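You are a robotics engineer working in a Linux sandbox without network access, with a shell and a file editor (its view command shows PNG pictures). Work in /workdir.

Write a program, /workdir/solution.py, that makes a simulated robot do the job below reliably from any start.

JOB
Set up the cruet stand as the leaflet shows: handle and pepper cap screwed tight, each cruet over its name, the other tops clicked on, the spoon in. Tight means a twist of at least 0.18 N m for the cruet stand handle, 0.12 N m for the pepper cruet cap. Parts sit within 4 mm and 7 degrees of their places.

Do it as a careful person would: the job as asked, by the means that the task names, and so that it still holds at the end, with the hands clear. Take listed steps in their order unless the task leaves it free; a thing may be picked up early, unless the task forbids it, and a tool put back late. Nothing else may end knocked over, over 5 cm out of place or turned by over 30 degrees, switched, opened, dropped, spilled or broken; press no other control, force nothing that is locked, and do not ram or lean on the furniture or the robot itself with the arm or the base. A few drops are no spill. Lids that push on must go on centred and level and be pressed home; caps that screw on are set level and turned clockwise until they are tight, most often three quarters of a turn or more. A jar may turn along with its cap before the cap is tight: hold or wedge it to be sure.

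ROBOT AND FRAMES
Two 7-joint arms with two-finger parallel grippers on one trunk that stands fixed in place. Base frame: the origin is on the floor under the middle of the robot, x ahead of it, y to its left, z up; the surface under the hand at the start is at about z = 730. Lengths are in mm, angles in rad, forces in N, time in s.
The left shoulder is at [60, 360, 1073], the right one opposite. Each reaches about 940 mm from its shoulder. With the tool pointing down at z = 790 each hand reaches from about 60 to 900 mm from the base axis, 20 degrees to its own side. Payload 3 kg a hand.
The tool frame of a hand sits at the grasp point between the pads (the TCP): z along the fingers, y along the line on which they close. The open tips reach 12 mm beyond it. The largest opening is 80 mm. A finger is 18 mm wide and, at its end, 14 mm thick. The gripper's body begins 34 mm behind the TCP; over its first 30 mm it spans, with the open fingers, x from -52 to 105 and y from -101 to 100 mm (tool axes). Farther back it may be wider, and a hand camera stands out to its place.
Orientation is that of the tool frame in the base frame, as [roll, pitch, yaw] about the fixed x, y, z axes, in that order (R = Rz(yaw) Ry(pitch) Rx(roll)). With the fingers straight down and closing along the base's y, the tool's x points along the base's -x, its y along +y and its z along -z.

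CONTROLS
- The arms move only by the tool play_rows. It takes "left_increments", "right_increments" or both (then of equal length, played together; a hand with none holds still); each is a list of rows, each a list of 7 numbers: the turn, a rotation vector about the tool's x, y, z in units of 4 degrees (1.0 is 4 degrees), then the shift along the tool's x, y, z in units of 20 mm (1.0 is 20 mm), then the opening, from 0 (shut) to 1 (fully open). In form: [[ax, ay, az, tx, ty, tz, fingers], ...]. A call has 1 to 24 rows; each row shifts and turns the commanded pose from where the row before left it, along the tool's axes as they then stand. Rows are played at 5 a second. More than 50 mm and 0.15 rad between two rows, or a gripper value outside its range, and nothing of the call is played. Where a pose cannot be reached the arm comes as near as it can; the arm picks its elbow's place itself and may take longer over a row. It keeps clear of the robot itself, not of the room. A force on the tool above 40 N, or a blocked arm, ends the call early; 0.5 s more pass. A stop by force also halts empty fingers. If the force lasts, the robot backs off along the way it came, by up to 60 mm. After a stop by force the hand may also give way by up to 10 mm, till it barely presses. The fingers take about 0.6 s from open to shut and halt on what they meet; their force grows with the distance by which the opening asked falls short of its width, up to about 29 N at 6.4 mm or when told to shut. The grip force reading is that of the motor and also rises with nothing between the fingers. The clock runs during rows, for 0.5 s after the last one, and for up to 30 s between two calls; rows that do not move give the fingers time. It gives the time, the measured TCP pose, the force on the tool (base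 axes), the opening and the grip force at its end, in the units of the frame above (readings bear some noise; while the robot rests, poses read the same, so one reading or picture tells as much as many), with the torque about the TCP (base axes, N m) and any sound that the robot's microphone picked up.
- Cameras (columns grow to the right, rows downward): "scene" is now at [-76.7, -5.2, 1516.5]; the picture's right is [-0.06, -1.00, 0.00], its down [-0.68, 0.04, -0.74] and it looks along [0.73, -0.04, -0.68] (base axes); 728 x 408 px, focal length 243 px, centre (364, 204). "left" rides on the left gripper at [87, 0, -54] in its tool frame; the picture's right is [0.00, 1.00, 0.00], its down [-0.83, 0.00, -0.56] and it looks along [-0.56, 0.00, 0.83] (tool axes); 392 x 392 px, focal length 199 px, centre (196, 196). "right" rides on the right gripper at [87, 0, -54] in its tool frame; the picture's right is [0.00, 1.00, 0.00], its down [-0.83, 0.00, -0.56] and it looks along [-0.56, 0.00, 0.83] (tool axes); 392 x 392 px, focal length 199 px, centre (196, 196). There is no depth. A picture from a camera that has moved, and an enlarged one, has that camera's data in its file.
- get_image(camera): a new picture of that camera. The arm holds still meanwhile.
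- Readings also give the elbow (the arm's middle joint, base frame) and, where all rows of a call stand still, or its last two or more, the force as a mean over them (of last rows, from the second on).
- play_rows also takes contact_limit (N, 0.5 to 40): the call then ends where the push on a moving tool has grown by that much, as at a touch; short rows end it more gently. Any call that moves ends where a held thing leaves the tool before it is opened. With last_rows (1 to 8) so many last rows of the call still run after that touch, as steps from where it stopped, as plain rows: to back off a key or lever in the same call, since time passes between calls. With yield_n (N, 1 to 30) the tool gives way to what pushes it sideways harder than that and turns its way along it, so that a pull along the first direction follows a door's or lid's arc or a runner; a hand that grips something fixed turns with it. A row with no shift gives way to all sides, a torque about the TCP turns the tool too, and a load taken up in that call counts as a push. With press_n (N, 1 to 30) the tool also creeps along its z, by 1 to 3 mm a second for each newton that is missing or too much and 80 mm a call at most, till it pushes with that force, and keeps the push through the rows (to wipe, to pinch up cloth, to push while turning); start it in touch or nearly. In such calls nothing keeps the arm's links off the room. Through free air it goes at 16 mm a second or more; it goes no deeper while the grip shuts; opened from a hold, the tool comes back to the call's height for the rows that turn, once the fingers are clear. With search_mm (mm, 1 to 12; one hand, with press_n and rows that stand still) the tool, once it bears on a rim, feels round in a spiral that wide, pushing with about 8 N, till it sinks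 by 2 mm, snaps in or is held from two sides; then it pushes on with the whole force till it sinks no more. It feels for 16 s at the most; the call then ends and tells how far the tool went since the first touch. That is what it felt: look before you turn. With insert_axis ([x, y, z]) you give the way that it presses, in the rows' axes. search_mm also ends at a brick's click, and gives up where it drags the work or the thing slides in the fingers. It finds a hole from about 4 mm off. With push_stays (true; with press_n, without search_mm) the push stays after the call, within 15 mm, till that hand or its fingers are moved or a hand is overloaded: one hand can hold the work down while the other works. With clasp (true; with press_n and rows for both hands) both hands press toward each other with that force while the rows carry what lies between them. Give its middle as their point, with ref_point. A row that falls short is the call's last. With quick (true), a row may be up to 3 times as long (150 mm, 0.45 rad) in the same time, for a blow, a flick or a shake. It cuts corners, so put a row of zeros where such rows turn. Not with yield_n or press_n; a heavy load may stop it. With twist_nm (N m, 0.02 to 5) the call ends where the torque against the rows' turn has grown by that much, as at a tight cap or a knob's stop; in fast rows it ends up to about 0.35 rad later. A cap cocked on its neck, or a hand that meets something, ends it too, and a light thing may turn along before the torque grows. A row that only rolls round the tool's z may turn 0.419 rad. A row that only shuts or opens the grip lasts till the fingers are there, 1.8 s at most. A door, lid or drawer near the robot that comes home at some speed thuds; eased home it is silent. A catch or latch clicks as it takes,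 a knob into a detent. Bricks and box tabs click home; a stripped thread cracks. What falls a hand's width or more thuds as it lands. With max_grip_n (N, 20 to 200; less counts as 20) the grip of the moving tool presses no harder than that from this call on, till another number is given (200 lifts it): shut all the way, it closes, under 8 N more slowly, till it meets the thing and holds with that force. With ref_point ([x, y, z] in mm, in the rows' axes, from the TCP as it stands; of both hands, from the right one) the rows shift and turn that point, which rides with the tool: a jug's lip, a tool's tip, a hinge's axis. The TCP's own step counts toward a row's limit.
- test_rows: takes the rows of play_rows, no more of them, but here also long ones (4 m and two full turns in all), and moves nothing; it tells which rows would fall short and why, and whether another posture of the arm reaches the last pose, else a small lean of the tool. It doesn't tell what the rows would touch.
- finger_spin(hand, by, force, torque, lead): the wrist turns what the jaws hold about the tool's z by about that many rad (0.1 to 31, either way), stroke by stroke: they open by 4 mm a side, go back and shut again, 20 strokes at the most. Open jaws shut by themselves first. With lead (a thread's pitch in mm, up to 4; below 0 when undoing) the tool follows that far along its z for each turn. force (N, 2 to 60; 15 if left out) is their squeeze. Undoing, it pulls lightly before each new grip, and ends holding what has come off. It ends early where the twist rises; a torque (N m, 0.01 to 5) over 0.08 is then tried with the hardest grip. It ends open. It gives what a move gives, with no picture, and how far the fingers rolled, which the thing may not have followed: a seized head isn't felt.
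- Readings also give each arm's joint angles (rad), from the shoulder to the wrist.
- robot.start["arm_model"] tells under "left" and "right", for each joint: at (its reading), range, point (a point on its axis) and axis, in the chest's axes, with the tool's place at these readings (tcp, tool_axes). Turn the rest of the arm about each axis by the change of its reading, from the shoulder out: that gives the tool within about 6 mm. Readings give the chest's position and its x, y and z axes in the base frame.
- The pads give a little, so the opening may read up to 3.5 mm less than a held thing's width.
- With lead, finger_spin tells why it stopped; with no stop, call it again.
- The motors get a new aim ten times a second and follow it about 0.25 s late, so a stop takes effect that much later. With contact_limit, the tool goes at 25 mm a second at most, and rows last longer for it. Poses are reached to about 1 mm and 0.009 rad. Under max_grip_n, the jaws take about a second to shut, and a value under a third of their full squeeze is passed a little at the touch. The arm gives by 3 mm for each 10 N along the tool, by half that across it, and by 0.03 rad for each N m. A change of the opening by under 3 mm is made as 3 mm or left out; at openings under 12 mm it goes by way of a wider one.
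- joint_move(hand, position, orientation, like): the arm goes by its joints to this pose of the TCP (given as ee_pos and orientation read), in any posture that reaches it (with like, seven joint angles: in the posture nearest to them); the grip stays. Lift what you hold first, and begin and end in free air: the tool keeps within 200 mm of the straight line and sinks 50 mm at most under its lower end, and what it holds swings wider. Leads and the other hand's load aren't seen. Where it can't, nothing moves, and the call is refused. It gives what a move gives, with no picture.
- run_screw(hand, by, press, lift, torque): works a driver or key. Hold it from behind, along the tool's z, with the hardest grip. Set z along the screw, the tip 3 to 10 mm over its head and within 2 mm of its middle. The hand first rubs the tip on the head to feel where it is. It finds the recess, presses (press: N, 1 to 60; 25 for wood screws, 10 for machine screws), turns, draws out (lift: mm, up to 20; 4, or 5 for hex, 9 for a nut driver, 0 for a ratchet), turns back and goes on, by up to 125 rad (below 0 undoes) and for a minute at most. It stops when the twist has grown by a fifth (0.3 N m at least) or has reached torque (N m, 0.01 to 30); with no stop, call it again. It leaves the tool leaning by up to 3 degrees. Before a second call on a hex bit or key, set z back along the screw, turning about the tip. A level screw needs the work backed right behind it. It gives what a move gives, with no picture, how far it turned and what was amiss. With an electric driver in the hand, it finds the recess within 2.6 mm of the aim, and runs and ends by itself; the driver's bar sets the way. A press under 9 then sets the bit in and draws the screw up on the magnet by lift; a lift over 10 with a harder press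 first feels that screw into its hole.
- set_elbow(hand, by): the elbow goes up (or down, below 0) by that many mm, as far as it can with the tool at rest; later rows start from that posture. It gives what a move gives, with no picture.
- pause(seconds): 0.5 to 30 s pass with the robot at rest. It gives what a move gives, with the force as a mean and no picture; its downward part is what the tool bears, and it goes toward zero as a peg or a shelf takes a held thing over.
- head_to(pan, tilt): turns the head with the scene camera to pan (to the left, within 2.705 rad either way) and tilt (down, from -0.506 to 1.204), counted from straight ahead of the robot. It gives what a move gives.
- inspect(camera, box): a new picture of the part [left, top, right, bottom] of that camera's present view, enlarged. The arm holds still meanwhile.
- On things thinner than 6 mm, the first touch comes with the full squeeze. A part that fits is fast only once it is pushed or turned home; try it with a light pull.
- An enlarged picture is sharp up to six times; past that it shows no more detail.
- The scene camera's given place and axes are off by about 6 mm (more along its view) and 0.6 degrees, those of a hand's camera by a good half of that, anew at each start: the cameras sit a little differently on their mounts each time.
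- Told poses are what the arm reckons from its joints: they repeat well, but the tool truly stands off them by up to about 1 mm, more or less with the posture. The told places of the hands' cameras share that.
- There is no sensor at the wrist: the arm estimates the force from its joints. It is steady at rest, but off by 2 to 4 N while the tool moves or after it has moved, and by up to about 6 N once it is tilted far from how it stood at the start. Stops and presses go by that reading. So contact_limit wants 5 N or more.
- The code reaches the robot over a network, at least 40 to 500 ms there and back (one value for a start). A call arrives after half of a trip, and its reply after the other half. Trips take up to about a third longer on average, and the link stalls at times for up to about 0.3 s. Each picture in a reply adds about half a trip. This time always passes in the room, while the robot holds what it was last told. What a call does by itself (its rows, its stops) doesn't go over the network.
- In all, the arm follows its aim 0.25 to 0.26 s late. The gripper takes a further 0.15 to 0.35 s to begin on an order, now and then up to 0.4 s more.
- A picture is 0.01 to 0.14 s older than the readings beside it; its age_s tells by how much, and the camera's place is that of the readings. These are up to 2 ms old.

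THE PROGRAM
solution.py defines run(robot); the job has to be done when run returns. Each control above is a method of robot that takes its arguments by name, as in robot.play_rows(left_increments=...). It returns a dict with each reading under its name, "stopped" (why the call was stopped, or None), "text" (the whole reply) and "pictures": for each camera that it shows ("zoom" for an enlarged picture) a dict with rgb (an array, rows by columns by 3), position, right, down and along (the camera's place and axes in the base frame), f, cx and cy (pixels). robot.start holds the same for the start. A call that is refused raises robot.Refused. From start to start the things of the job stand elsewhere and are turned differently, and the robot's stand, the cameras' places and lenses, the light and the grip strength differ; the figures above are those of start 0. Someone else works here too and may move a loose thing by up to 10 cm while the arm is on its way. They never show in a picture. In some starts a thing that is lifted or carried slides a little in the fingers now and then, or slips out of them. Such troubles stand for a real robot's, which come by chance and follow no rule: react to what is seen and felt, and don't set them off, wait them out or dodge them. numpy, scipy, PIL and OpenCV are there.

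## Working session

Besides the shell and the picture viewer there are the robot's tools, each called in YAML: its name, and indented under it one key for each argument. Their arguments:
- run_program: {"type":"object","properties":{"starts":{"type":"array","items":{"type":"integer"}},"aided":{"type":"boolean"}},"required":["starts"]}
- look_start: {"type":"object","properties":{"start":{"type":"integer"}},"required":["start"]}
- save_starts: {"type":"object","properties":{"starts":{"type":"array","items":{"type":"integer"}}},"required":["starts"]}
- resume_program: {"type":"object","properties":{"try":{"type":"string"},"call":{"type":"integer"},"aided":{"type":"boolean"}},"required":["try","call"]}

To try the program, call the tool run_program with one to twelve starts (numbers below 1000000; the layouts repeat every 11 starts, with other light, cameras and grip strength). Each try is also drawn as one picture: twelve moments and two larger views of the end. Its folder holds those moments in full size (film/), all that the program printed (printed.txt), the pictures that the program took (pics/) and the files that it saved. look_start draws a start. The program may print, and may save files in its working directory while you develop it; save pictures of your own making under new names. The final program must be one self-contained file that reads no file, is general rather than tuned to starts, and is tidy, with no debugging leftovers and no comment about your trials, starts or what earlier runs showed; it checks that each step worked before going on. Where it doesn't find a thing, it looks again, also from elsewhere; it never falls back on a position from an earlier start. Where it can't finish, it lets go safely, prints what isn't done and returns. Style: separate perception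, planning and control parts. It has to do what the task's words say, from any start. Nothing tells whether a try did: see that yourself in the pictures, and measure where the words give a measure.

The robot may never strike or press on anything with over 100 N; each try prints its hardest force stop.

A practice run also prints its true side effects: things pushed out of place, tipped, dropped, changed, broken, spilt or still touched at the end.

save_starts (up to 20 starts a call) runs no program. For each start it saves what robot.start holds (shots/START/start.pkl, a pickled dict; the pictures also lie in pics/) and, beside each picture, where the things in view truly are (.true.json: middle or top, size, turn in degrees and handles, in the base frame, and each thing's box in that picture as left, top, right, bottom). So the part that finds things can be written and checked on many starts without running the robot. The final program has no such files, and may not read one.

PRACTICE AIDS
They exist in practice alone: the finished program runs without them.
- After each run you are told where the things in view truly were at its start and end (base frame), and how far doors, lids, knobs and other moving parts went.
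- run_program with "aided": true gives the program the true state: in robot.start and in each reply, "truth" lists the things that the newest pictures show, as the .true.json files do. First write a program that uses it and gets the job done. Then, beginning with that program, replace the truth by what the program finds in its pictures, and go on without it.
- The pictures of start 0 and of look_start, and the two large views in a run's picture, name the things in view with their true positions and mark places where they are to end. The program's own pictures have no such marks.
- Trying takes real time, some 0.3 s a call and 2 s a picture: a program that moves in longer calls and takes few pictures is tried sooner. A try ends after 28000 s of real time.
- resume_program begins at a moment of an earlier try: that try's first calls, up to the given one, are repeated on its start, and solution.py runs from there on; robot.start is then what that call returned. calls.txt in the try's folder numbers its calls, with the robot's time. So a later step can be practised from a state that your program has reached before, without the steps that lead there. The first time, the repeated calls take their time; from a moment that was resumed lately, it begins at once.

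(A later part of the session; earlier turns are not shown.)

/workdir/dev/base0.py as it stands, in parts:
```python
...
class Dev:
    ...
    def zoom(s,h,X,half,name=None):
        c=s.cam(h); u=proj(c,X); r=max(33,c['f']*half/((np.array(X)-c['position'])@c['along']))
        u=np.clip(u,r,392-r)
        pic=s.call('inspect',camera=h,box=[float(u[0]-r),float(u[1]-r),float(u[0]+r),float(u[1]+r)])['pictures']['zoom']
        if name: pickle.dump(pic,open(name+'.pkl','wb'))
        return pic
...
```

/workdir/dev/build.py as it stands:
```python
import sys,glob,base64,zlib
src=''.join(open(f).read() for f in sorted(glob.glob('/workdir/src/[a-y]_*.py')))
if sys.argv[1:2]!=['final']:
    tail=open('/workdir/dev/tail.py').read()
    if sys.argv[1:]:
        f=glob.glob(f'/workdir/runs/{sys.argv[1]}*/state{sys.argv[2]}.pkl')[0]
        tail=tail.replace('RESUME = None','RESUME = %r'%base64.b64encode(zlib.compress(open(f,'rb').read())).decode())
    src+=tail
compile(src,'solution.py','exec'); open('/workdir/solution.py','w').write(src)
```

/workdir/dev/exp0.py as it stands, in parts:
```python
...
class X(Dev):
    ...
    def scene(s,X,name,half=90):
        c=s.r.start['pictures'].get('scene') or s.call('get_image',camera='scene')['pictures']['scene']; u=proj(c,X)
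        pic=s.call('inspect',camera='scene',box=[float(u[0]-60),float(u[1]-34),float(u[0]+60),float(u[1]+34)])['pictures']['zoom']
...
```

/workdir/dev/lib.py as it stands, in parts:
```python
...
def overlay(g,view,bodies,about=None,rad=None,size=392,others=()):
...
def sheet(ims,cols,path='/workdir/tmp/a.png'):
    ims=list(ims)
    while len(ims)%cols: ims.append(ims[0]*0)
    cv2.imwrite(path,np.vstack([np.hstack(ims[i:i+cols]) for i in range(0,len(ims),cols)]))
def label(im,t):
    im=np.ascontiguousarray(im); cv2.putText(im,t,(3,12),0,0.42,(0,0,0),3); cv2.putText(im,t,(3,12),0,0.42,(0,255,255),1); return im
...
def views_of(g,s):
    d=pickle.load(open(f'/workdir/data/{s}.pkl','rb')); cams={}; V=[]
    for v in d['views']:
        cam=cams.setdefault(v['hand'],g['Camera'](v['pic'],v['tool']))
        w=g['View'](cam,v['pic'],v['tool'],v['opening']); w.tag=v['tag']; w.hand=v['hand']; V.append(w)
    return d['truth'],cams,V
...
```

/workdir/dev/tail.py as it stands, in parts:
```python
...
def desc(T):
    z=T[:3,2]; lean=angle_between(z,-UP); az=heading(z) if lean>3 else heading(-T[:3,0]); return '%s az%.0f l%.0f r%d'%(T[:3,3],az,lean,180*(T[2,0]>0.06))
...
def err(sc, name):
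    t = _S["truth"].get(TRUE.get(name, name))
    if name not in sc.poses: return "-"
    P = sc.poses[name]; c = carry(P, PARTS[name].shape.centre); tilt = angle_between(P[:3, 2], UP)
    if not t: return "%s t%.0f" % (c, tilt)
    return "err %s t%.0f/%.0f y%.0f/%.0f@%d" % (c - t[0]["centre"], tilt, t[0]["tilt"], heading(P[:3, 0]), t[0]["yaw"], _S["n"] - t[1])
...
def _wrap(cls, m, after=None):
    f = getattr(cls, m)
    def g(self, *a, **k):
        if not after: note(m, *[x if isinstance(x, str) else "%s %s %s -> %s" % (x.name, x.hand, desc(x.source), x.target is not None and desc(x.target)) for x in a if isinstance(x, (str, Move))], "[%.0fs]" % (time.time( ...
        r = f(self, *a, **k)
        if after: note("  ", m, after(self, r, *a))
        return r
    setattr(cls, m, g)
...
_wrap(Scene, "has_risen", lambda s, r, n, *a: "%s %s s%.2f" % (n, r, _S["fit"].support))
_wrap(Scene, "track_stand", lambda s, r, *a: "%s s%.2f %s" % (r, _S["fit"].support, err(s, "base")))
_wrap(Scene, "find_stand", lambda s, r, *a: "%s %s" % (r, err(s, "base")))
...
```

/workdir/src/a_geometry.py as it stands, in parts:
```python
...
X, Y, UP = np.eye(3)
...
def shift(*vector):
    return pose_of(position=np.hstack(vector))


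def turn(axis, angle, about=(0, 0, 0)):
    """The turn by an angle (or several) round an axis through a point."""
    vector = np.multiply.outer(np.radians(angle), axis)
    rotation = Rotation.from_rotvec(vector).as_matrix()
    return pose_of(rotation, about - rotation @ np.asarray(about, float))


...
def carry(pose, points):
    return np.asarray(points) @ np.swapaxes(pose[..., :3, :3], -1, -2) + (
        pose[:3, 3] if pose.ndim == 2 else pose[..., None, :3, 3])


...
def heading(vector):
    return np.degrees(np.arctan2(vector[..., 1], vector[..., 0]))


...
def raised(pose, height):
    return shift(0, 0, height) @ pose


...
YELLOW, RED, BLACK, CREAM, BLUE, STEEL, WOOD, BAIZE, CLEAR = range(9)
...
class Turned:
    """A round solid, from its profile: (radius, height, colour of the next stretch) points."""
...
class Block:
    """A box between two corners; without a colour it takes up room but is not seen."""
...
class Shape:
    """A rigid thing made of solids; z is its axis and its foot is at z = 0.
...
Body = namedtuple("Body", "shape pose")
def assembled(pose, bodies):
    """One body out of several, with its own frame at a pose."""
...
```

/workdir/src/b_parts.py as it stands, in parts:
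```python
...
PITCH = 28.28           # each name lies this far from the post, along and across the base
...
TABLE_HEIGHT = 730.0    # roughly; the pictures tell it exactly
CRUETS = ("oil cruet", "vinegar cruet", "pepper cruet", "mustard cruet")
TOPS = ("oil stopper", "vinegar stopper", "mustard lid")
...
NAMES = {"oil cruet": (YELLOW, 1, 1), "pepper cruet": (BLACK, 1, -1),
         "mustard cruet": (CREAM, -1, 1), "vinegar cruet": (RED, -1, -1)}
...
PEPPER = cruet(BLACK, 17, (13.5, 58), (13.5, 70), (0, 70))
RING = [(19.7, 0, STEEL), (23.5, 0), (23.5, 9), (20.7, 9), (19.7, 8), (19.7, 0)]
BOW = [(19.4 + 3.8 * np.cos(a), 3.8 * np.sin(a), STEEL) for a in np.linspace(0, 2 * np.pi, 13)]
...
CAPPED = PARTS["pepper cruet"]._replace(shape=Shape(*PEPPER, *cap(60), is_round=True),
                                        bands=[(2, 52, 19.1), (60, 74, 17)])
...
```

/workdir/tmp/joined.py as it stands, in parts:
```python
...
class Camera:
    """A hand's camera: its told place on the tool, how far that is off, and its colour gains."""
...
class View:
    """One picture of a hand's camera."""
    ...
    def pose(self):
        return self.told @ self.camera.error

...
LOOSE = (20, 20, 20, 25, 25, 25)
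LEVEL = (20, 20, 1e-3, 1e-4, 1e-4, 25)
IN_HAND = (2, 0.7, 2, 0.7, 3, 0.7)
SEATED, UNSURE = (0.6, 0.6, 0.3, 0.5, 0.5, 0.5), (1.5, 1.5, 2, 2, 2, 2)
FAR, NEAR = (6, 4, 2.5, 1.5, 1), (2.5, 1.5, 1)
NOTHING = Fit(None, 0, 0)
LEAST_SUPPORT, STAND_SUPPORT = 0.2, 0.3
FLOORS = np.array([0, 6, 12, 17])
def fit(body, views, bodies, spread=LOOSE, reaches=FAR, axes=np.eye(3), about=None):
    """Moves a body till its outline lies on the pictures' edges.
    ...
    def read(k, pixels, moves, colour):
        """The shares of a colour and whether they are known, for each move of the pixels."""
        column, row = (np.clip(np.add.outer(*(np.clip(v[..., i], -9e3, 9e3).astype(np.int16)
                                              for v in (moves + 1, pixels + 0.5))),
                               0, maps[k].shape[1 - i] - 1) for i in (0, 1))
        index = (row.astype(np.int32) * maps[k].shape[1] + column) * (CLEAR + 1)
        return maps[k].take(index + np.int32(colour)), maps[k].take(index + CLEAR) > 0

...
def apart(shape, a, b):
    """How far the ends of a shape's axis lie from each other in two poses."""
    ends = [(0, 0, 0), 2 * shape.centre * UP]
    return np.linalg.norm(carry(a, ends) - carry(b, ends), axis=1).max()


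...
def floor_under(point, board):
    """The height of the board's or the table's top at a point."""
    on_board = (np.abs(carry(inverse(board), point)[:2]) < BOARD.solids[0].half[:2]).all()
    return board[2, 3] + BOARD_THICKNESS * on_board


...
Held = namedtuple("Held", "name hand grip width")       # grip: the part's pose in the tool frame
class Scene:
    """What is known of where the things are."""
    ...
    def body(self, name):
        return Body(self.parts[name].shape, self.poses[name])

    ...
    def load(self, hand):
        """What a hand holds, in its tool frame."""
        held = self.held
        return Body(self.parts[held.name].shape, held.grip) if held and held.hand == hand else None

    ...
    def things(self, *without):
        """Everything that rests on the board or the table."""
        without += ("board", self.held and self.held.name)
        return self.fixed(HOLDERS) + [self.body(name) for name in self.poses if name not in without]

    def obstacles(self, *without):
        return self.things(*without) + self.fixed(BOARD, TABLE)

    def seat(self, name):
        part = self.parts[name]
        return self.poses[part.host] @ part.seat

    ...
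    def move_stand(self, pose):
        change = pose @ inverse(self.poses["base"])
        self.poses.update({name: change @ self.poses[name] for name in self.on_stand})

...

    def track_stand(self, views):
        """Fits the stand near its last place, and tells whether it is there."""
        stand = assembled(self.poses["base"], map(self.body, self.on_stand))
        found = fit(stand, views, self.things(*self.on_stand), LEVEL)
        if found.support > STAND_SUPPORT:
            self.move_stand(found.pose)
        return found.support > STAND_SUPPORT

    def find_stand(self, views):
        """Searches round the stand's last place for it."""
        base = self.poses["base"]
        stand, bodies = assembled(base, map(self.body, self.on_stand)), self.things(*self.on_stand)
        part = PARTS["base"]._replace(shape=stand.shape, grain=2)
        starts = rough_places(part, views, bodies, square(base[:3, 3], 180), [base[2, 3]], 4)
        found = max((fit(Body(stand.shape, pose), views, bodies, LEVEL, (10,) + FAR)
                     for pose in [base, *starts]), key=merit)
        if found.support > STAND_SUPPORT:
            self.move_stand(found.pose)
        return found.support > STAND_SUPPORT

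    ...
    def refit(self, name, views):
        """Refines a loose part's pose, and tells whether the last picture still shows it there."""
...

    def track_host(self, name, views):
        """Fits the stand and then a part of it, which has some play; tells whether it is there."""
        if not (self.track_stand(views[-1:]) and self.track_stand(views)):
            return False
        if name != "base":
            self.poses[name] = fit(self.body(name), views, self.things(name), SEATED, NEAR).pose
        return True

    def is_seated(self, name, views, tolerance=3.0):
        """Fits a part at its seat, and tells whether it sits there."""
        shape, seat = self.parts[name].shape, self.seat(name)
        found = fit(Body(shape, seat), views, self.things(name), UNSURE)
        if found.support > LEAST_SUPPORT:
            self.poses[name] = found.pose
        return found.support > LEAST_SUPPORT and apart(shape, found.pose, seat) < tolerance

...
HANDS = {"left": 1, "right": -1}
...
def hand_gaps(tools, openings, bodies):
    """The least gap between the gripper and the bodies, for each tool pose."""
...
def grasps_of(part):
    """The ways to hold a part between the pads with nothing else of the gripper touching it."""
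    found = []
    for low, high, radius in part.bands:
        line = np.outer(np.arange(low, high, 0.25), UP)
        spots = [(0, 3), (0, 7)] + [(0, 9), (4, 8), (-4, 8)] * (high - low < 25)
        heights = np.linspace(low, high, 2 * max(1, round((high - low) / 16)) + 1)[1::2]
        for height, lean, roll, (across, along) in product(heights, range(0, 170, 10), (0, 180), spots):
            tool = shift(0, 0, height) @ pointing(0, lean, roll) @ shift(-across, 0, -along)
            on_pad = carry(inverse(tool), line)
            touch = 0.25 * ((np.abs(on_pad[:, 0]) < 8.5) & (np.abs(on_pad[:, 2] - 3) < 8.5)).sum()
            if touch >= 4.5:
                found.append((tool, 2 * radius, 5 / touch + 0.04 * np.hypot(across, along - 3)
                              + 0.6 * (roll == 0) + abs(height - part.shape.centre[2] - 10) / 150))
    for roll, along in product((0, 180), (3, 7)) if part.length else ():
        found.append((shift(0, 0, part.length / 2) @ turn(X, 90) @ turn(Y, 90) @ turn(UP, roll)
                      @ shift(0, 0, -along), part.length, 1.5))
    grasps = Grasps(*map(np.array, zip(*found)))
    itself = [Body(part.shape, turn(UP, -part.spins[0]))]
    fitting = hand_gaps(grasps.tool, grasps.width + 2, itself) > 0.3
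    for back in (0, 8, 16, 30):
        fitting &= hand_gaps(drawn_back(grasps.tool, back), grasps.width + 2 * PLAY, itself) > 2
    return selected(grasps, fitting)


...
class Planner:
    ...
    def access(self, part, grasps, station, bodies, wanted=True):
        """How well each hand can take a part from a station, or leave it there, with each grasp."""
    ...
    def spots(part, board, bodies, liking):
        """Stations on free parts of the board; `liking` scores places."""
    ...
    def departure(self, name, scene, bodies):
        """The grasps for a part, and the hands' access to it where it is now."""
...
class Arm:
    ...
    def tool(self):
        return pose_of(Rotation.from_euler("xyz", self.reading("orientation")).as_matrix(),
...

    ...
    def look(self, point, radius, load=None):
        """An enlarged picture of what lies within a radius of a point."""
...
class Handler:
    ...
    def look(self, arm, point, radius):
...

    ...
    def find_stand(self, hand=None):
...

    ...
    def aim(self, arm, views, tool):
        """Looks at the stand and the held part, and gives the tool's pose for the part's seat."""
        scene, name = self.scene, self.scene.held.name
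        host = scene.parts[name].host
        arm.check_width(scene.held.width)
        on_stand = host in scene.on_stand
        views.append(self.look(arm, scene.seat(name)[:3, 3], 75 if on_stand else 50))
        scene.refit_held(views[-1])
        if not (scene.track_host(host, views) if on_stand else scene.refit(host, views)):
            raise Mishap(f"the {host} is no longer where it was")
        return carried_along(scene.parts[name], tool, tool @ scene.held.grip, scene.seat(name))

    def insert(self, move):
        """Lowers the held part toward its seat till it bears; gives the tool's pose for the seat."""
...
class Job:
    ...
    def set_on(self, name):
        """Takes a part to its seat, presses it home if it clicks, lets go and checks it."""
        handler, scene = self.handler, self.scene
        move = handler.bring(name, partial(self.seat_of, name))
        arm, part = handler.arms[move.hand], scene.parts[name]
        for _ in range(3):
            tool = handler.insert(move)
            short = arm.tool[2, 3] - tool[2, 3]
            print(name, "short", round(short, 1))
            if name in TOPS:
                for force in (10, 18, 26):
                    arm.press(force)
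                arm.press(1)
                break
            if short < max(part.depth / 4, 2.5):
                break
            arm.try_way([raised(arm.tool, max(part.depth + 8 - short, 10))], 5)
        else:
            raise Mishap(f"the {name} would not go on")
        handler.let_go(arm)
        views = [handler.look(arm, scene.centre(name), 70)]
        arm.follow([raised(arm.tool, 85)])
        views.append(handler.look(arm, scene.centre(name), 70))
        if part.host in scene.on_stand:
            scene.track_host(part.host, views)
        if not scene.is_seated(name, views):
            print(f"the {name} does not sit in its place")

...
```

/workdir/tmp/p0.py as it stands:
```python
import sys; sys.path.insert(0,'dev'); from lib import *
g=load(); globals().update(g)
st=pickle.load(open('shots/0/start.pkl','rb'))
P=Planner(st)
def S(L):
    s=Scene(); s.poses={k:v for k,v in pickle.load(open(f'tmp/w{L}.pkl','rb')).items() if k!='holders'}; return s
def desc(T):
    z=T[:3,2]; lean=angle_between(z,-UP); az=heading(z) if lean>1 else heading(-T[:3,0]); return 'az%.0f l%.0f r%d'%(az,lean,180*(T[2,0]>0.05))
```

```bash
cd /workdir && cut -c1-190 runs/027_start0/log.txt; cat > dev/ov.py <<'E'
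# ov.py RUN n[,n..] [radius name] : overlays of logged looks with the poses known at the next look
import sys; sys.path.insert(0,'dev'); from lib import *
g=load(); globals().update(g)
from PIL import Image
def logged(run):
    d=glob.glob(f'/workdir/runs/{run}*')[0]; V=pickle.load(open(d+'/views.pkl','rb')); fs=sorted(glob.glob(d+'/pics/*zoom.png'))[-len(V):]
    return {v['n']:{**v,'file':f} for v,f in zip(V,fs)}
def scene_of(v):
    s=Scene(); s.poses=dict(v['poses']); s.held=v['held'] and Held(*v['held']); s.on_stand=list(v['on'])
    if v['capped']: s.parts['pepper cruet']=CAPPED
    return s
def view_of(v):
    c=Camera.__new__(Camera); c.error,c.gain,c.mount=v['error'],v['gain'],v['mount']; s=scene_of(v)
    return View(c,{**v['pic'],'rgb':np.array(Image.open(v['file']).convert('RGB'))},v['tool'],v['width'],s.load(v['hand']))
if __name__=='sol' and sys.argv[0].endswith('ov.py'):
    Lg=logged(sys.argv[1]); ims=[]; ks=sorted(Lg)
    for n in map(int,sys.argv[2].split(',')):
        v=Lg[n]; w=view_of(v); s=scene_of(v); nx=scene_of(Lg[ks[min(ks.index(n)+1,len(ks)-1)]])
        if (nx.held and nx.held.name)==(s.held and s.held.name) and nx.parts==s.parts: s=nx
        B=[s.body(k) for k in s.poses if k not in ('board','leaflet',s.held and s.held.name)]
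        if s.held: B.append(Body(s.parts[s.held.name].shape,w.tool@s.held.grip)); w.riders=w.riders[:3]
        ims.append(label(overlay(g,w,B,size=int(os.environ.get('S',392)),others=B),str(n)))
    sheet(ims,int(os.environ.get('C',min(len(ims),3))))
E
```

```text
===== mount the handle () call 311 [270s]
study handle [270s]
    312 play_ r 12  [ 570.   -47.2 1100.9] az-1 l0 r0 F [-1.  -1.8 -0.1] Mz -0.06 w 30.8 q [ 1.8 -0.   1.2  0.6]  
    313 joint r 0  [ 570.6 -198.4 1099.7] az-0 l32 r180 F [ 0.8 -0.3  1. ] Mz 0.01 w 30.8 q [ 2.5 -0.1  0.4 -2.7]  
    316 play_ r 8  [ 575.9 -198.1  974.7] az-0 l32 r180 F [-1.  -0.8 -0.8] Mz -0.03 w 30.8 q [ 2.5 -0.9  0.2 -2. ]  
    look 318 pic 1
    320 play_ r 9  [ 575.3 -357.   974. ] az1 l32 r180 F [0.2 1.1 1.5] Mz -0.15 w 30.8 q [ 2.7  0.1 -0.  -3.2]  
    look 322 pic 2
   find handle True s0.71 err [ 0.3 -0.2 -0.2] t92/92 y37/36@0
reach_for handle right [ 640.5 -244.2  758. ] az127 l32 r180 -> [735.1 -53.  825.1] az34 l60 r0 [285s]
    323 play_ r 3  [ 575.3 -356.5  974.1] az0 l32 r180 F [0.2 0.6 1.6] Mz -0.15 w 27.6 q [ 2.7  0.1 -0.  -3.2]  
    324 play_ r 8  [ 569.9 -356.3 1100.4] az1 l32 r180 F [-0.2 -0.5 -1. ] Mz -0.06 w 27.6 q [ 2.6  0.1  0.4 -3.2]  
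    325 joint r 0  [ 570.  -265.3 1100.4] az127 l32 r180 F [ 1.6 -0.1 -0.7] Mz 0.13 w 27.6 q [1.9 0.4 1.5 0.8]  
    328 play_ r 12  [ 656.4 -265.9  884.7] az127 l32 r180 F [-0.3 -1.   0.8] Mz -0.05 w 27.6 q [1.7 0.4 1.2 0.7]  
    329 play_ r 1  [ 656.6 -264.9  886. ] az127 l32 r180 F [-0.6 -1.1  0.6] Mz -0.08 w 27.6 q [1.7 0.4 1.2 0.7]  
    look 331 pic 3
   refit handle True s0.66 err [ 0.  -0.6 -0.2] t92/92 y37/36@0
    332 play_ r 4  [ 656.7 -265.4  800.6] az126 l32 r180 F [ 1.5 -0.6  0.6] Mz 0.02 w 27.6 q [1.7 0.4 1.1 0.7]  
    look 334 pic 4
   refit handle True s0.63 err [ 0.  -0.9 -0.2] t92/92 y37/36@0
    335 play_ r 9 {'contact_limit': 8} [ 642.7 -248.7  764.7] az127 l32 r180 F [ 0.7  0.1 -0.5] Mz 0.03 w 27.6 q [1.7 0.5 1.  0.7]  
    336 play_ r 3 {'contact_limit': 8} [ 640.5 -244.4  757.9] az127 l32 r180 F [0.4 0.1 0.3] Mz -0.04 w 27.6 q [1.7 0.5 1.  0.7]  
    337 play_ r 3  [ 640.4 -244.6  757.8] az127 l32 r180 F [ 0.1  0.1 -0.6] Mz -0.03 w 17.2 q [1.7 0.5 1.  0.7]  
    339 play_ r 4  [ 639.9 -244.8  788.1] az127 l32 r180 F [ 1.3 -1.  -1.7] Mz -0.3 w 17.2 q [1.8 0.5 1.  0.7]  
    look 341 pic 5
   refit_held handle s0.46 seen 136 err [-0.3 -1.2 -1.5] t93/92 y37/36@0 in tool [ 9.3 -0.7 14. ] lean -60.9
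insert handle right [ 640.1 -244.8  788.2] az127 l32 r180 -> [734.7 -52.3 824. ] az34 l61 r0 [309s]
    342 play_ r 15  [ 570.6 -243.9 1100.6] az126 l32 r180 F [ 0.1 -0.8 -1.6] Mz -0.06 w 17.2 q [1.9 0.5 1.5 0.9]  
    343 REFUSED joint_move was refused: it found no way there; nothing moved {'hand': 'right', 'position': [570.0, -52.2964707927551, 1100.0], 'orientation': [-3.128633330261396, 1.062108479
    344 joint r 0  [ 519.9 -200.2 1129.6] az-0 l0 r0 F [-0.2  0.1 -1. ] Mz -0.06 w 17.2 q [2.2 0.1 1.2 0.2]  
    346 joint r 0  [ 570.2  -52.5 1099.9] az34 l61 r0 F [ 0.3  0.2 -1.1] Mz -0.24 w 17.2 q [ 2.2  2.3  0.1 -2.1]  
    349 play_ r 13  [733.7 -52.3 886.1] az34 l61 r0 F [ 0.8  0.6 -0.4] Mz -0.09 w 17.2 q [ 1.8  2.6  0.6 -2. ]  
    look 351 pic 6
   refit_held handle s0.24 seen 89 err [2.7 0.6 2. ] t0/1 y124/131@0 in tool [ 8.8 -0.7 14. ] lean -60.9
   track_stand True s0.37 err [ 3.2  1.  -0.9] t0/0 y-0/-91@0
   track_stand True s0.37 err [ 3.3  1.  -0.9] t0/0 y-0/-91@0
    352 play_ r 4  [736.9 -50.8 850.9] az34 l61 r0 F [ 0.4 -0.5 -0.7] Mz -0.17 w 17.2 q [ 1.7  2.6  0.6 -2. ]  
    look 354 pic 7
   refit_held handle s0.22 seen 99 err [2.8 0.3 2.7] t0/1 y124/132@0 in tool [ 8.4 -0.7 14. ] lean -60.8
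   track_stand False s0.23 err [ 3.3  1.  -0.9] t0/0 y-0/-91@0
!!!!! MISHAP the base is no longer where it was
END [331s]
```

```bash
cd /workdir && export OMP_NUM_THREADS=1 OPENBLAS_NUM_THREADS=1; S=450 python dev/ov.py 027 341,351,354
```

```text
(no output)
```

View /workdir/tmp/a.png

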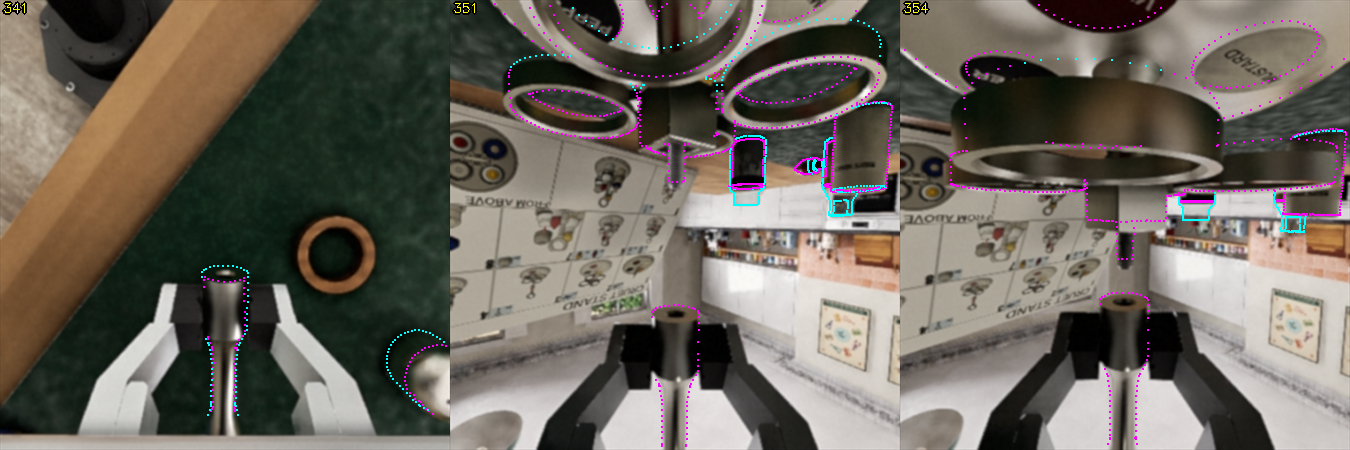

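```bash
cd /workdir && export OMP_NUM_THREADS=1 OPENBLAS_NUM_THREADS=1; cat > tmp/t15.py <<'E'
exec(open('dev/ov.py').read())
Lg=logged('027'); s=scene_of(Lg[351]); print(s.poses['base'],s.poses['frame'],Lg[351]['truth'].get('cruet stand base'),Lg[351]['truth'].get('cruet ring frame'), Lg[351]['error'])
ims=[]
for n in (351,354):
    w=view_of(Lg[n]); B=[s.body('base'),s.body('frame')]; print(w.pose[:3,3])
    ims.append(overlay(g,w,B,size=700,others=B))
sheet(ims,2)
E
python tmp/t15.py
```

```text
[[  1.     0.02   0.   741.54]
 [ -0.02   1.     0.   -48.62]
 [ -0.    -0.     1.   741.09]
 [  0.     0.     0.     1.  ]] [[  1.     0.02   0.   741.54]
 [ -0.02   1.     0.   -48.62]
 [ -0.    -0.     1.   786.09]
 [  0.     0.     0.     1.  ]] {'name': 'cruet stand base', 'centre': [741.0, -47.0, 782.0], 'size': [148.0, 148.0, 80.0], 'yaw': -91.0, 'tilt': 0, 'foot_top_z': [742.0, 822.0]} {'name': 'cruet ring frame', 'centre': [741.0, -48.0, 797.0], 'size': [104.0, 104.0, 21.0], 'yaw': 179.0, 'tilt': 0, 'foot_top_z': [787.0, 808.0]} [[ 1.    0.    0.   -2.36]
 [-0.    1.   -0.01  1.59]
 [-0.    0.01  1.    3.5 ]
 [ 0.    0.    0.    1.  ]]
[ 664.49 -102.27  838.01]
[ 667.89 -101.23  803.51]
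```

View /workdir/tmp/a.png

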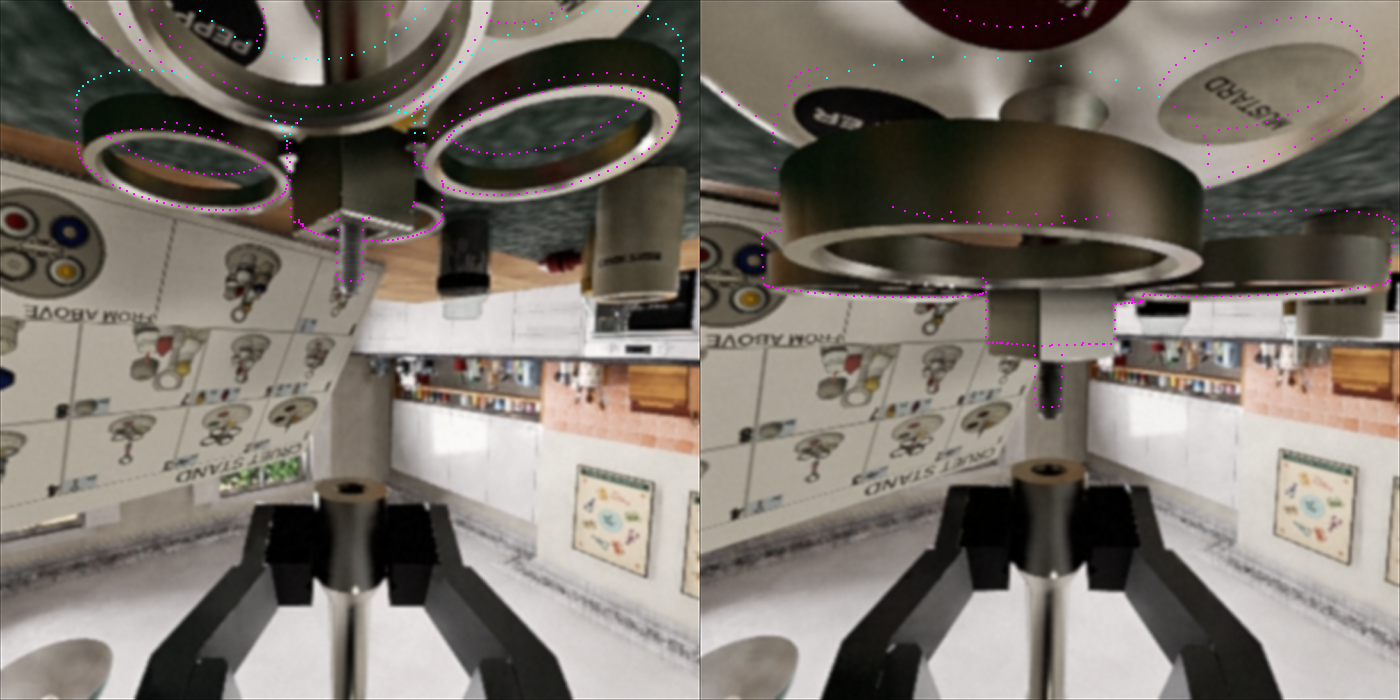

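```bash
cd /workdir && export OMP_NUM_THREADS=1 OPENBLAS_NUM_THREADS=1; cat > tmp/t16.py <<'E'
exec(open('tmp/p0.py').read())
cals=pickle.load(open('tmp/cals.pkl','rb')); ims=[]
for L in (0,3,5,7):
    T,cams,V=views_of(g,L)
    for h in cams: cams[h].error,cams[h].gain,_=cals[L][h]
    v=[v for v in V if v.hand=='right' and v.tag=='first'][0]
    if L==0: print([(v.tag,v.hand[0],round(v.f)) for v in V])
    R=v.riders; v.riders=[]
    for side in (1,-1): ims.append(label(overlay(g,v,R[1:],carry(v.tool,(5,48*side,-3)),26,350),'%d'%L))
sheet(ims,4)
print(np.array([[*cals[L][h][0][:3,3],*np.degrees(Rotation.from_matrix(cals[L][h][0][:3,:3]).as_rotvec())] for L in cals for h in HANDS]).mean(0))
print(np.array([[*cals[L][h][0][:3,3],*np.degrees(Rotation.from_matrix(cals[L][h][0][:3,:3]).as_rotvec())] for L in cals for h in HANDS]).std(0))
E
python tmp/t16.py
```

```text
[('first', 'l', 199), ('first', 'r', 199), ('survey', 'l', 556), ('survey', 'l', 569), ('survey', 'l', 490), ('survey', 'l', 503), ('survey', 'l', 555), ('survey', 'l', 568), ('survey', 'l', 489), ('survey', 'l', 501), ('cal', 'l', 975), ('cal', 'l', 628), ('cal', 'l', 652), ('cal', 'l', 652), ('cal', 'l', 724), ('cal', 'l', 724), ('cal', 'l', 628), ('survey', 'r', 554), ('survey', 'r', 570), ('survey', 'r', 487), ('survey', 'r', 503), ('survey', 'r', 555), ('survey', 'r', 569), ('survey', 'r', 488), ('survey', 'r', 503), ('cal', 'r', 973), ('cal', 'r', 626), ('cal', 'r', 652), ('cal', 'r', 651), ('cal', 'r', 722), ('cal', 'r', 723), ('cal', 'r', 627)]
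[-0.16  0.18 -0.27 -0.   -0.08 -0.08]
[1.91 1.69 4.17 0.19 0.24 0.18]
```

View /workdir/tmp/a.png

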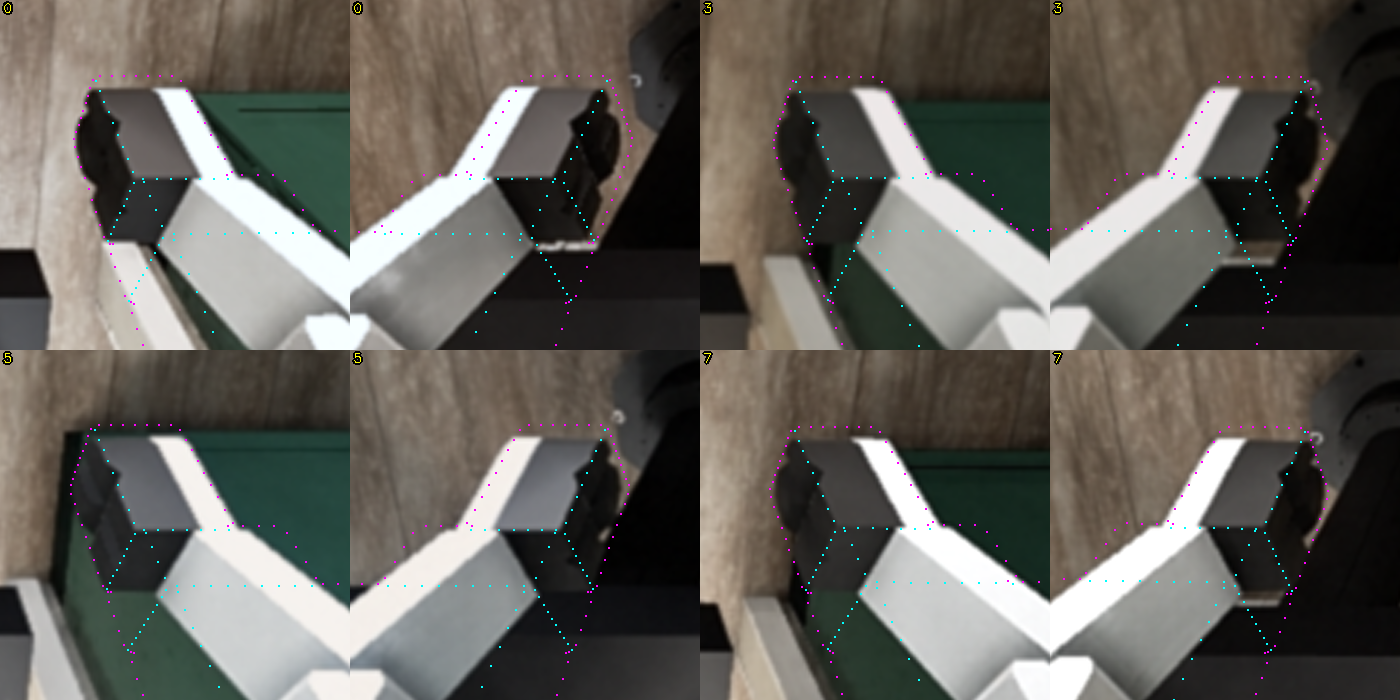

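```bash
cd /workdir && export OMP_NUM_THREADS=1 OPENBLAS_NUM_THREADS=1; cat > tmp/t15.py <<'E'
exec(open('dev/ov.py').read())
Lg=logged('027'); s=scene_of(Lg[351]); ims=[]
W=[view_of(Lg[n]) for n in (351,354)]
st=assembled(s.poses['base'],map(s.body,s.on_stand))
for sp in (LEVEL,(20,20,1,1e-4,1e-4,25),(20,20,2,.3,.3,25)):
  for vs in (W[:1],W[1:],W):
    for R in (FAR,NEAR):
        f=fit(st,vs,s.things(*s.on_stand),sp,R); print(sp,len(vs),len(R),(f.pose-st.pose)[:3,3],'%.2f %.0f'%(f.support,f.seen),heading(f.pose[:3,0]).round(1))
for w in W:
    B=[Body(st.shape,f.pose)]; ims.append(overlay(g,w,B,size=600,others=B))
sheet(ims,2)
E
python tmp/t15.py
```

```text
(20, 20, 0.001, 0.0001, 0.0001, 25) 1 5 [2.66 2.62 0.  ] 0.37 695 -0.4
(20, 20, 0.001, 0.0001, 0.0001, 25) 1 3 [2.74 2.61 0.  ] 0.37 690 -0.5
(20, 20, 0.001, 0.0001, 0.0001, 25) 1 5 [4.4  4.15 0.  ] 0.23 581 -1.4
(20, 20, 0.001, 0.0001, 0.0001, 25) 1 3 [2.11 1.83 0.  ] 0.17 554 2.3
(20, 20, 0.001, 0.0001, 0.0001, 25) 2 5 [3.43 2.95 0.  ] 0.29 1281 -0.5
(20, 20, 0.001, 0.0001, 0.0001, 25) 2 3 [3.27 2.9  0.  ] 0.29 1268 -0.5
(20, 20, 1, 0.0001, 0.0001, 25) 1 5 [0.57 1.08 1.22] 0.40 690 -0.6
(20, 20, 1, 0.0001, 0.0001, 25) 1 3 [0.57 1.06 1.21] 0.40 684 -0.7
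(20, 20, 1, 0.0001, 0.0001, 25) 1 5 [2.62 2.58 1.46] 0.31 563 -1.1
(20, 20, 1, 0.0001, 0.0001, 25) 1 3 [1.45 1.44 1.53] 0.27 541 -0.1
(20, 20, 1, 0.0001, 0.0001, 25) 2 5 [0.65 0.97 1.41] 0.33 1240 -0.5
(20, 20, 1, 0.0001, 0.0001, 25) 2 3 [0.5  0.92 1.4 ] 0.33 1235 -0.6
(20, 20, 2, 0.3, 0.3, 25) 1 5 [0.64 1.16 1.25] 0.41 701 -0.5
(20, 20, 2, 0.3, 0.3, 25) 1 3 [0.62 1.13 1.26] 0.41 701 -0.5
(20, 20, 2, 0.3, 0.3, 25) 1 5 [2.49 2.41 1.56] 0.31 547 -1.3
(20, 20, 2, 0.3, 0.3, 25) 1 3 [1.45 1.53 1.58] 0.27 545 -0.4
(20, 20, 2, 0.3, 0.3, 25) 2 5 [0.68 1.07 1.4 ] 0.34 1239 -0.4
(20, 20, 2, 0.3, 0.3, 25) 2 3 [0.6  1.08 1.36] 0.34 1246 -0.5
```

View /workdir/tmp/a.png

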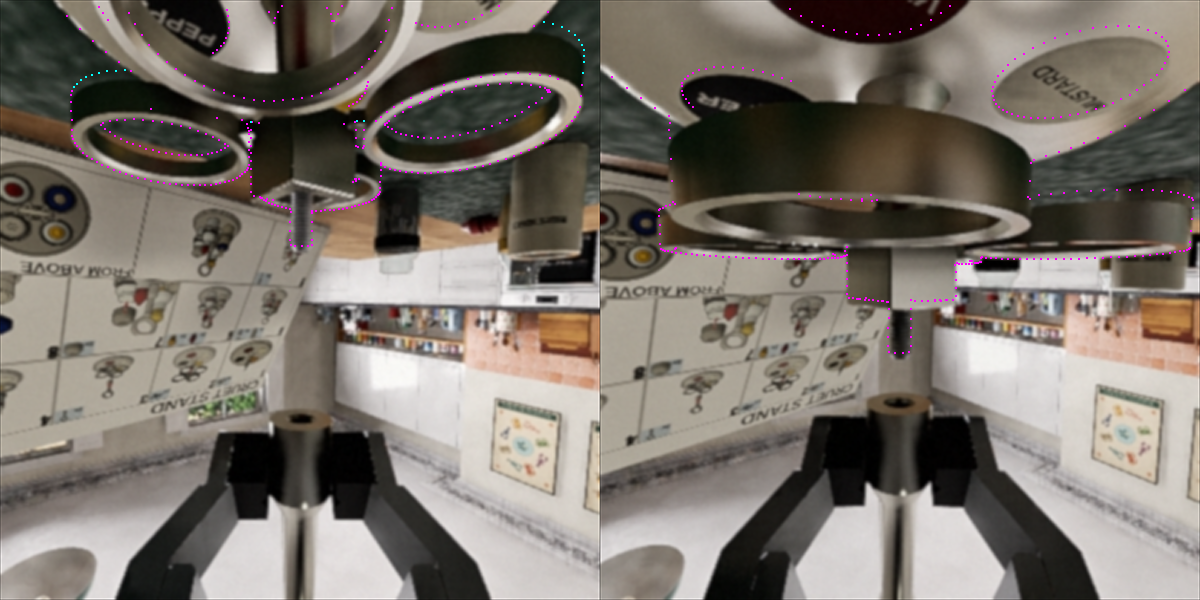

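```bash
cd /workdir && export OMP_NUM_THREADS=1 OPENBLAS_NUM_THREADS=1; cat > tmp/t15.py <<'E'
exec(open('dev/ov.py').read())
Lg=logged('027'); s=scene_of(Lg[351]); ims=[]
W=[view_of(Lg[n]) for n in (351,354)]
def frame(lo,hi,ro=23.5,ri=19.7):
    RING = [(ri, lo, STEEL), (ro, lo), (ro, hi), (ri+1, hi), (ri, hi-1), (ri, lo)]
    return Shape(*(Block((5.8, -10.3, 0), (10.3, 10.3, 21), STEEL, turn(UP, 90 * k)) for k in range(4)),*(Turned(RING, shift(i * PITCH, j * PITCH, 0)) for _, i, j in NAMES.values()),vagueness=0.4)
for lo,hi in ((0,9),(0,8.5),(0,8),(0,7.5),(0,7),(0,6.5),(0,6)):
    st=assembled(s.poses['base'],[s.body('base'),Body(frame(lo,hi),s.poses['frame'])]); o=''
    for vs in (W[:1],W[1:],W):
        f=fit(st,vs,s.things(*s.on_stand),(20,20,3,1e-4,1e-4,25),FAR+NEAR); o+=' %s %.2f'%((f.pose-st.pose)[:3,3].round(1),f.support)
    print(lo,hi,o)
    if hi==7: ims=[overlay(g,w,[Body(st.shape,f.pose)],size=650) for w in W]
sheet(ims,2)
E
python tmp/t15.py
```

```text
0 9  [0.5 1.  1.3] 0.40 [2.5 2.3 1.6] 0.31 [0.6 0.9 1.5] 0.33
0 8.5  [0.5 1.1 1.7] 0.40 [1.8 1.8 2. ] 0.33 [0.6 1.  1.9] 0.35
0 8  [0.6 1.1 2.1] 0.40 [1.3 1.4 2.4] 0.33 [0.6 1.  2.3] 0.37
0 7.5  [0.5 1.1 2.6] 0.39 [0.6 1.2 2.8] 0.33 [0.5 1.  2.7] 0.37
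0 7  [0.5 1.1 3.1] 0.39 [0.2 0.9 3.2] 0.32 [0.3 1.  3.2] 0.36
0 6.5  [0.4 0.9 3.6] 0.38 [-0.   0.5  3.5] 0.30 [0.2 0.8 3.6] 0.34
0 6  [0.2 0.7 4.2] 0.37 [0.3 0.7 3.2] 0.27 [-0.   0.6  4.1] 0.32
```

View /workdir/tmp/a.png

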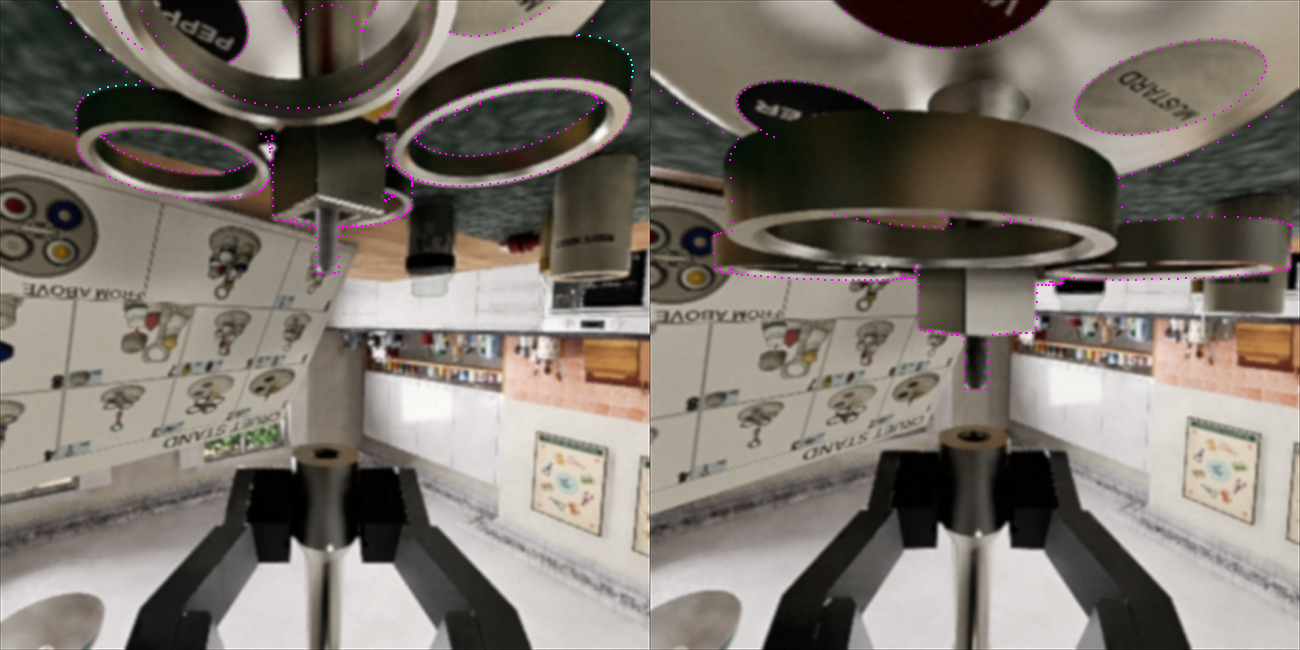

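```bash
cd /workdir && cat > dev/ed.py <<'E'
def sub(f,a,b,n=1):
    import glob
    p=f if '/' in f else glob.glob('/workdir/src/%s_*.py'%f)[0]
    s=open(p).read(); assert s.count(a)>=1,(f,a); open(p,'w').write(s.replace(a,b,n))
def between(f,a,b,new):
    import glob
    p=f if '/' in f else glob.glob('/workdir/src/%s_*.py'%f)[0]
    s=open(p).read(); i=s.index(a); j=s.index(b,i) if b else len(s); open(p,'w').write(s[:i]+new+s[j:])
E
python - <<'E'
exec(open('dev/ed.py').read())
sub('b','(23.5, 9), (20.7, 9), (19.7, 8), (19.7, 0)]','(23.5, 7.2), (20.7, 7.2), (19.7, 6.2), (19.7, 0)]')
sub('c','LEVEL = (20, 20, 1e-3, 1e-4, 1e-4, 25)','LEVEL, UPRIGHT = (20, 20, 1e-3, 1e-4, 1e-4, 25), (20, 20, 1.5, 1e-4, 1e-4, 25)')
between('c','    def track_stand(','    def find_stand(','''    def track(self, body, views, bodies):
        """The pose of an upright thing near its last place, or None if it is not there.

        Its height is left a little free, since that is where an arm's own error shows most.
        """
        floor = floor_under(body.pose[:3, 3], self.poses["board"])
        found = fit(Body(body.shape, raised(body.pose, floor - body.pose[2, 3])), views, bodies, UPRIGHT)
        moved = apart(body.shape, found.pose, body.pose) > 5
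        return found.pose if found.support > (STAND_SUPPORT if moved else LEAST_SUPPORT) else None

    def track_stand(self, views):
        """Fits the stand near its last place, and tells whether it is there."""
        stand = assembled(self.poses["base"], map(self.body, self.on_stand))
        pose = self.track(stand, views, self.things(*self.on_stand))
        if pose is not None:
            self.move_stand(pose)
        return pose is not None

''')
between('c','    def track_host(','    def is_seated(','''    def track_host(self, name, views):
        """Fits a part that is to take another one, and tells whether it is still there."""
        for some in (views[-1:], views):
            if name in self.on_stand:
                if not self.track_stand(some):
                    return False
            elif (pose := self.track(self.body(name), some, self.things(name))) is None:
                return False
            else:
                self.poses[name] = pose
        if name in self.on_stand[1:]:
            self.poses[name] = fit(self.body(name), views, self.things(name), SEATED, NEAR).pose
        return True

''')
sub('c','LEAST_SUPPORT, STAND_SUPPORT = 0.2, 0.3','LEAST_SUPPORT, STAND_SUPPORT = 0.2, 0.32')
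sub('f','''        on_stand = host in scene.on_stand
        views.append(self.look(arm, scene.seat(name)[:3, 3], 75 if on_stand else 50))''','''        views.append(self.look(arm, scene.seat(name)[:3, 3], 75 if host in scene.on_stand else 55))''')
sub('f','if not (scene.track_host(host, views) if on_stand else scene.refit(host, views)):','if not scene.track_host(host, views):')
sub('g','''        if part.host in scene.on_stand:
            scene.track_host(part.host, views)
''','''        scene.track_host(part.host, views)
''')
sub('d','+ 0.6 * (roll == 0) +','+ (0.5 + 1.2 * (40 < lean < 140)) * (roll == 0)\n                              +')
sub('dev/tail.py','''_wrap(Scene, "track_stand", lambda s, r, *a: "%s s%.2f %s" % (r, _S["fit"].support, err(s, "base")))''','''_wrap(Scene, "track", lambda s, r, b, v, *a: "%d views s%.2f seen %.0f moved %s y%.1f" % (len(v), _S["fit"].support, _S["fit"].seen, (_S["fit"].pose - b.pose)[:3, 3], heading(_S["fit"].pose[:3, 0])))
_wrap(Scene, "track_host", lambda s, r, n, *a: "%s %s %s" % (n, r, err(s, n)))''')
E
export OMP_NUM_THREADS=1 OPENBLAS_NUM_THREADS=1; cat > tmp/t14.py <<'E'
exec(open('tmp/p0.py').read())
s=S(3); n='handle'; s.poses['frame']=s.seat('frame'); part=s.parts[n]; ob=s.obstacles(n)
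G,src=P.departure(n,s,ob); us=np.any([np.isfinite(a.cost).any(1) for a in src.values()],0)
for sp in P.spots(part,s.poses['board'],ob,lambda places: -np.abs(places[:, 1]) / 8 - places[:, 0] / 12):
    A=P.access(part,G,sp,ob,us); tools=(sp.pose @ turn(UP, part.spins) @ G.tool[us][:, None]).reshape(-1,4,4); tools=tools[tools[:,2,2]<0]
    print(sp.pose[:3,3].round(),[int(np.isfinite(a.cost).sum()) for a in A.values()],hand_gaps(tools,28,ob).round(),[desc(t) for t in tools[:3]])
print([desc(t) for t in src['right'].tool[np.isfinite(src['right'].cost)]])
E
python tmp/t14.py | cut -c1-220 | sed -n '1,4p;13,16p;$p'; python dev/build.py 026 311
```

```text
[ 856. -222.  754.] [0, 0] [ 2.  2.  4.  0. -7. -5. -6. -8. -7. -4.] ['az-90 l28 r0', 'az-90 l28 r0', 'az-90 l28 r0']
[ 798. -280.  754.] [0, 0] [-7. -7. -7. -7. -9. -9. -9. -8. -9. -8.] ['az-0 l28 r0', 'az-0 l28 r0', 'az-0 l28 r0']
[ 856. -337.  754.] [0, 0] [ 6.  8.  8.  7. -2. -0.  1. -4.  5.  7.] ['az90 l28 r0', 'az90 l28 r0', 'az90 l28 r0']
[ 914. -280.  754.] [0, 0] [-13. -13. -13. -13. -14. -13. -14. -14. -14. -14.] ['az180 l28 r0', 'az180 l28 r0', 'az180 l28 r0']
[ 856. -222.  761.] [0, 0] [ 3.  3.  6.  1. -7. -5. -4. -8.  0.  1.] ['az-90 l28 r0', 'az-90 l28 r0', 'az-90 l28 r0']
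[ 798. -280.  761.] [0, 0] [-7. -7. -7. -7. -8. -9. -9. -8. -8. -9.] ['az-0 l28 r0', 'az-0 l28 r0', 'az-0 l28 r0']
[ 856. -337.  761.] [0, 0] [12. 12. 12. 12.  5.  7.  8.  3. 12. 12.] ['az90 l28 r0', 'az90 l28 r0', 'az90 l28 r0']
[ 914. -280.  761.] [0, 0] [-14. -13. -13. -13. -14. -14. -14. -14. -14. -14.] ['az180 l28 r0', 'az180 l28 r0', 'az180 l28 r0']
['az65 l19 r0', 'az65 l19 r0', 'az65 l19 r0', 'az65 l19 r0', 'az57 l29 r0', 'az57 l29 r0', 'az57 l29 r0', 'az57 l29 r0', 'az50 l48 r180', 'az50 l48 r180']
```

resume_program:
  try: "026_start0"
  call: 311
  aided: true

```text
start 0: the program ran to its end; ended at 1047 s after 281 calls; force stops 2, the hardest at 44 N; side effects: none; picture: runs/028_start0/film.png
truly, at the start (base frame, mm): cruet stand base middle [741.0, -47.0, 782.0], turned -91.0 degrees; cruet ring frame middle [839.0, -381.0, 752.0], turned 88.0 degrees; oil cruet middle [793.0, 218.0, 784.0], turned -1.0 degrees; vinegar cruet middle [622.0, 205.0, 784.0], turned -77.0 degrees; pepper cruet middle [873.0, 84.0, 777.0], turned 131.0 degrees; mustard cruet middle [870.0, -26.0, 774.0], turned 7.0 degrees; mustard spoon middle [851.0, -253.0, 751.0], turned -92.0 degrees; cruet stand handle middle [665.0, -277.0, 749.0], turned 36.0 degrees; oil stopper middle [705.0, 306.0, 752.0], turned 164.0 degrees; vinegar stopper middle [765.0, 67.0, 752.0], turned -2.0 degrees; pepper cruet cap middle [753.0, -216.0, 755.0], turned 173.0 degrees; mustard cruet lid middle [603.0, -395.0, 750.0], turned -141.0 degrees; green baize board middle [741.0, -47.0, 758.0], turned -91.0 degrees
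truly, at the end (base frame, mm): cruet stand base middle [752.0, -45.0, 782.0], turned -93.0 degrees; cruet ring frame middle [752.0, -46.0, 797.0], turned 178.0 degrees; oil cruet middle [794.0, 218.0, 784.0], turned -1.0 degrees; vinegar cruet middle [624.0, 205.0, 784.0], turned -77.0 degrees; pepper cruet middle [856.0, 131.0, 777.0], turned 117.0 degrees; mustard cruet middle [757.0, 153.0, 774.0], turned -8.0 degrees; cruet stand handle middle [752.0, -45.0, 866.0], turned 107.0 degrees; oil stopper middle [706.0, 306.0, 752.0], turned 164.0 degrees; vinegar stopper middle [859.0, 271.0, 752.0], turned -84.0 degrees; green baize board middle [742.0, -47.0, 758.0], turned -91.0 degrees; cruet stand leaflet middle [1077.0, -16.0, 863.0], turned -105.0 degrees
handle short 1.1
the handle does not sit in its place
handle 0.060000000000000005
handle 0.020000000000000004
handle 0.01
handle 0.009999999999999998
handle 0.01
While trying to tighten the handle: the handle did not get tight.
```

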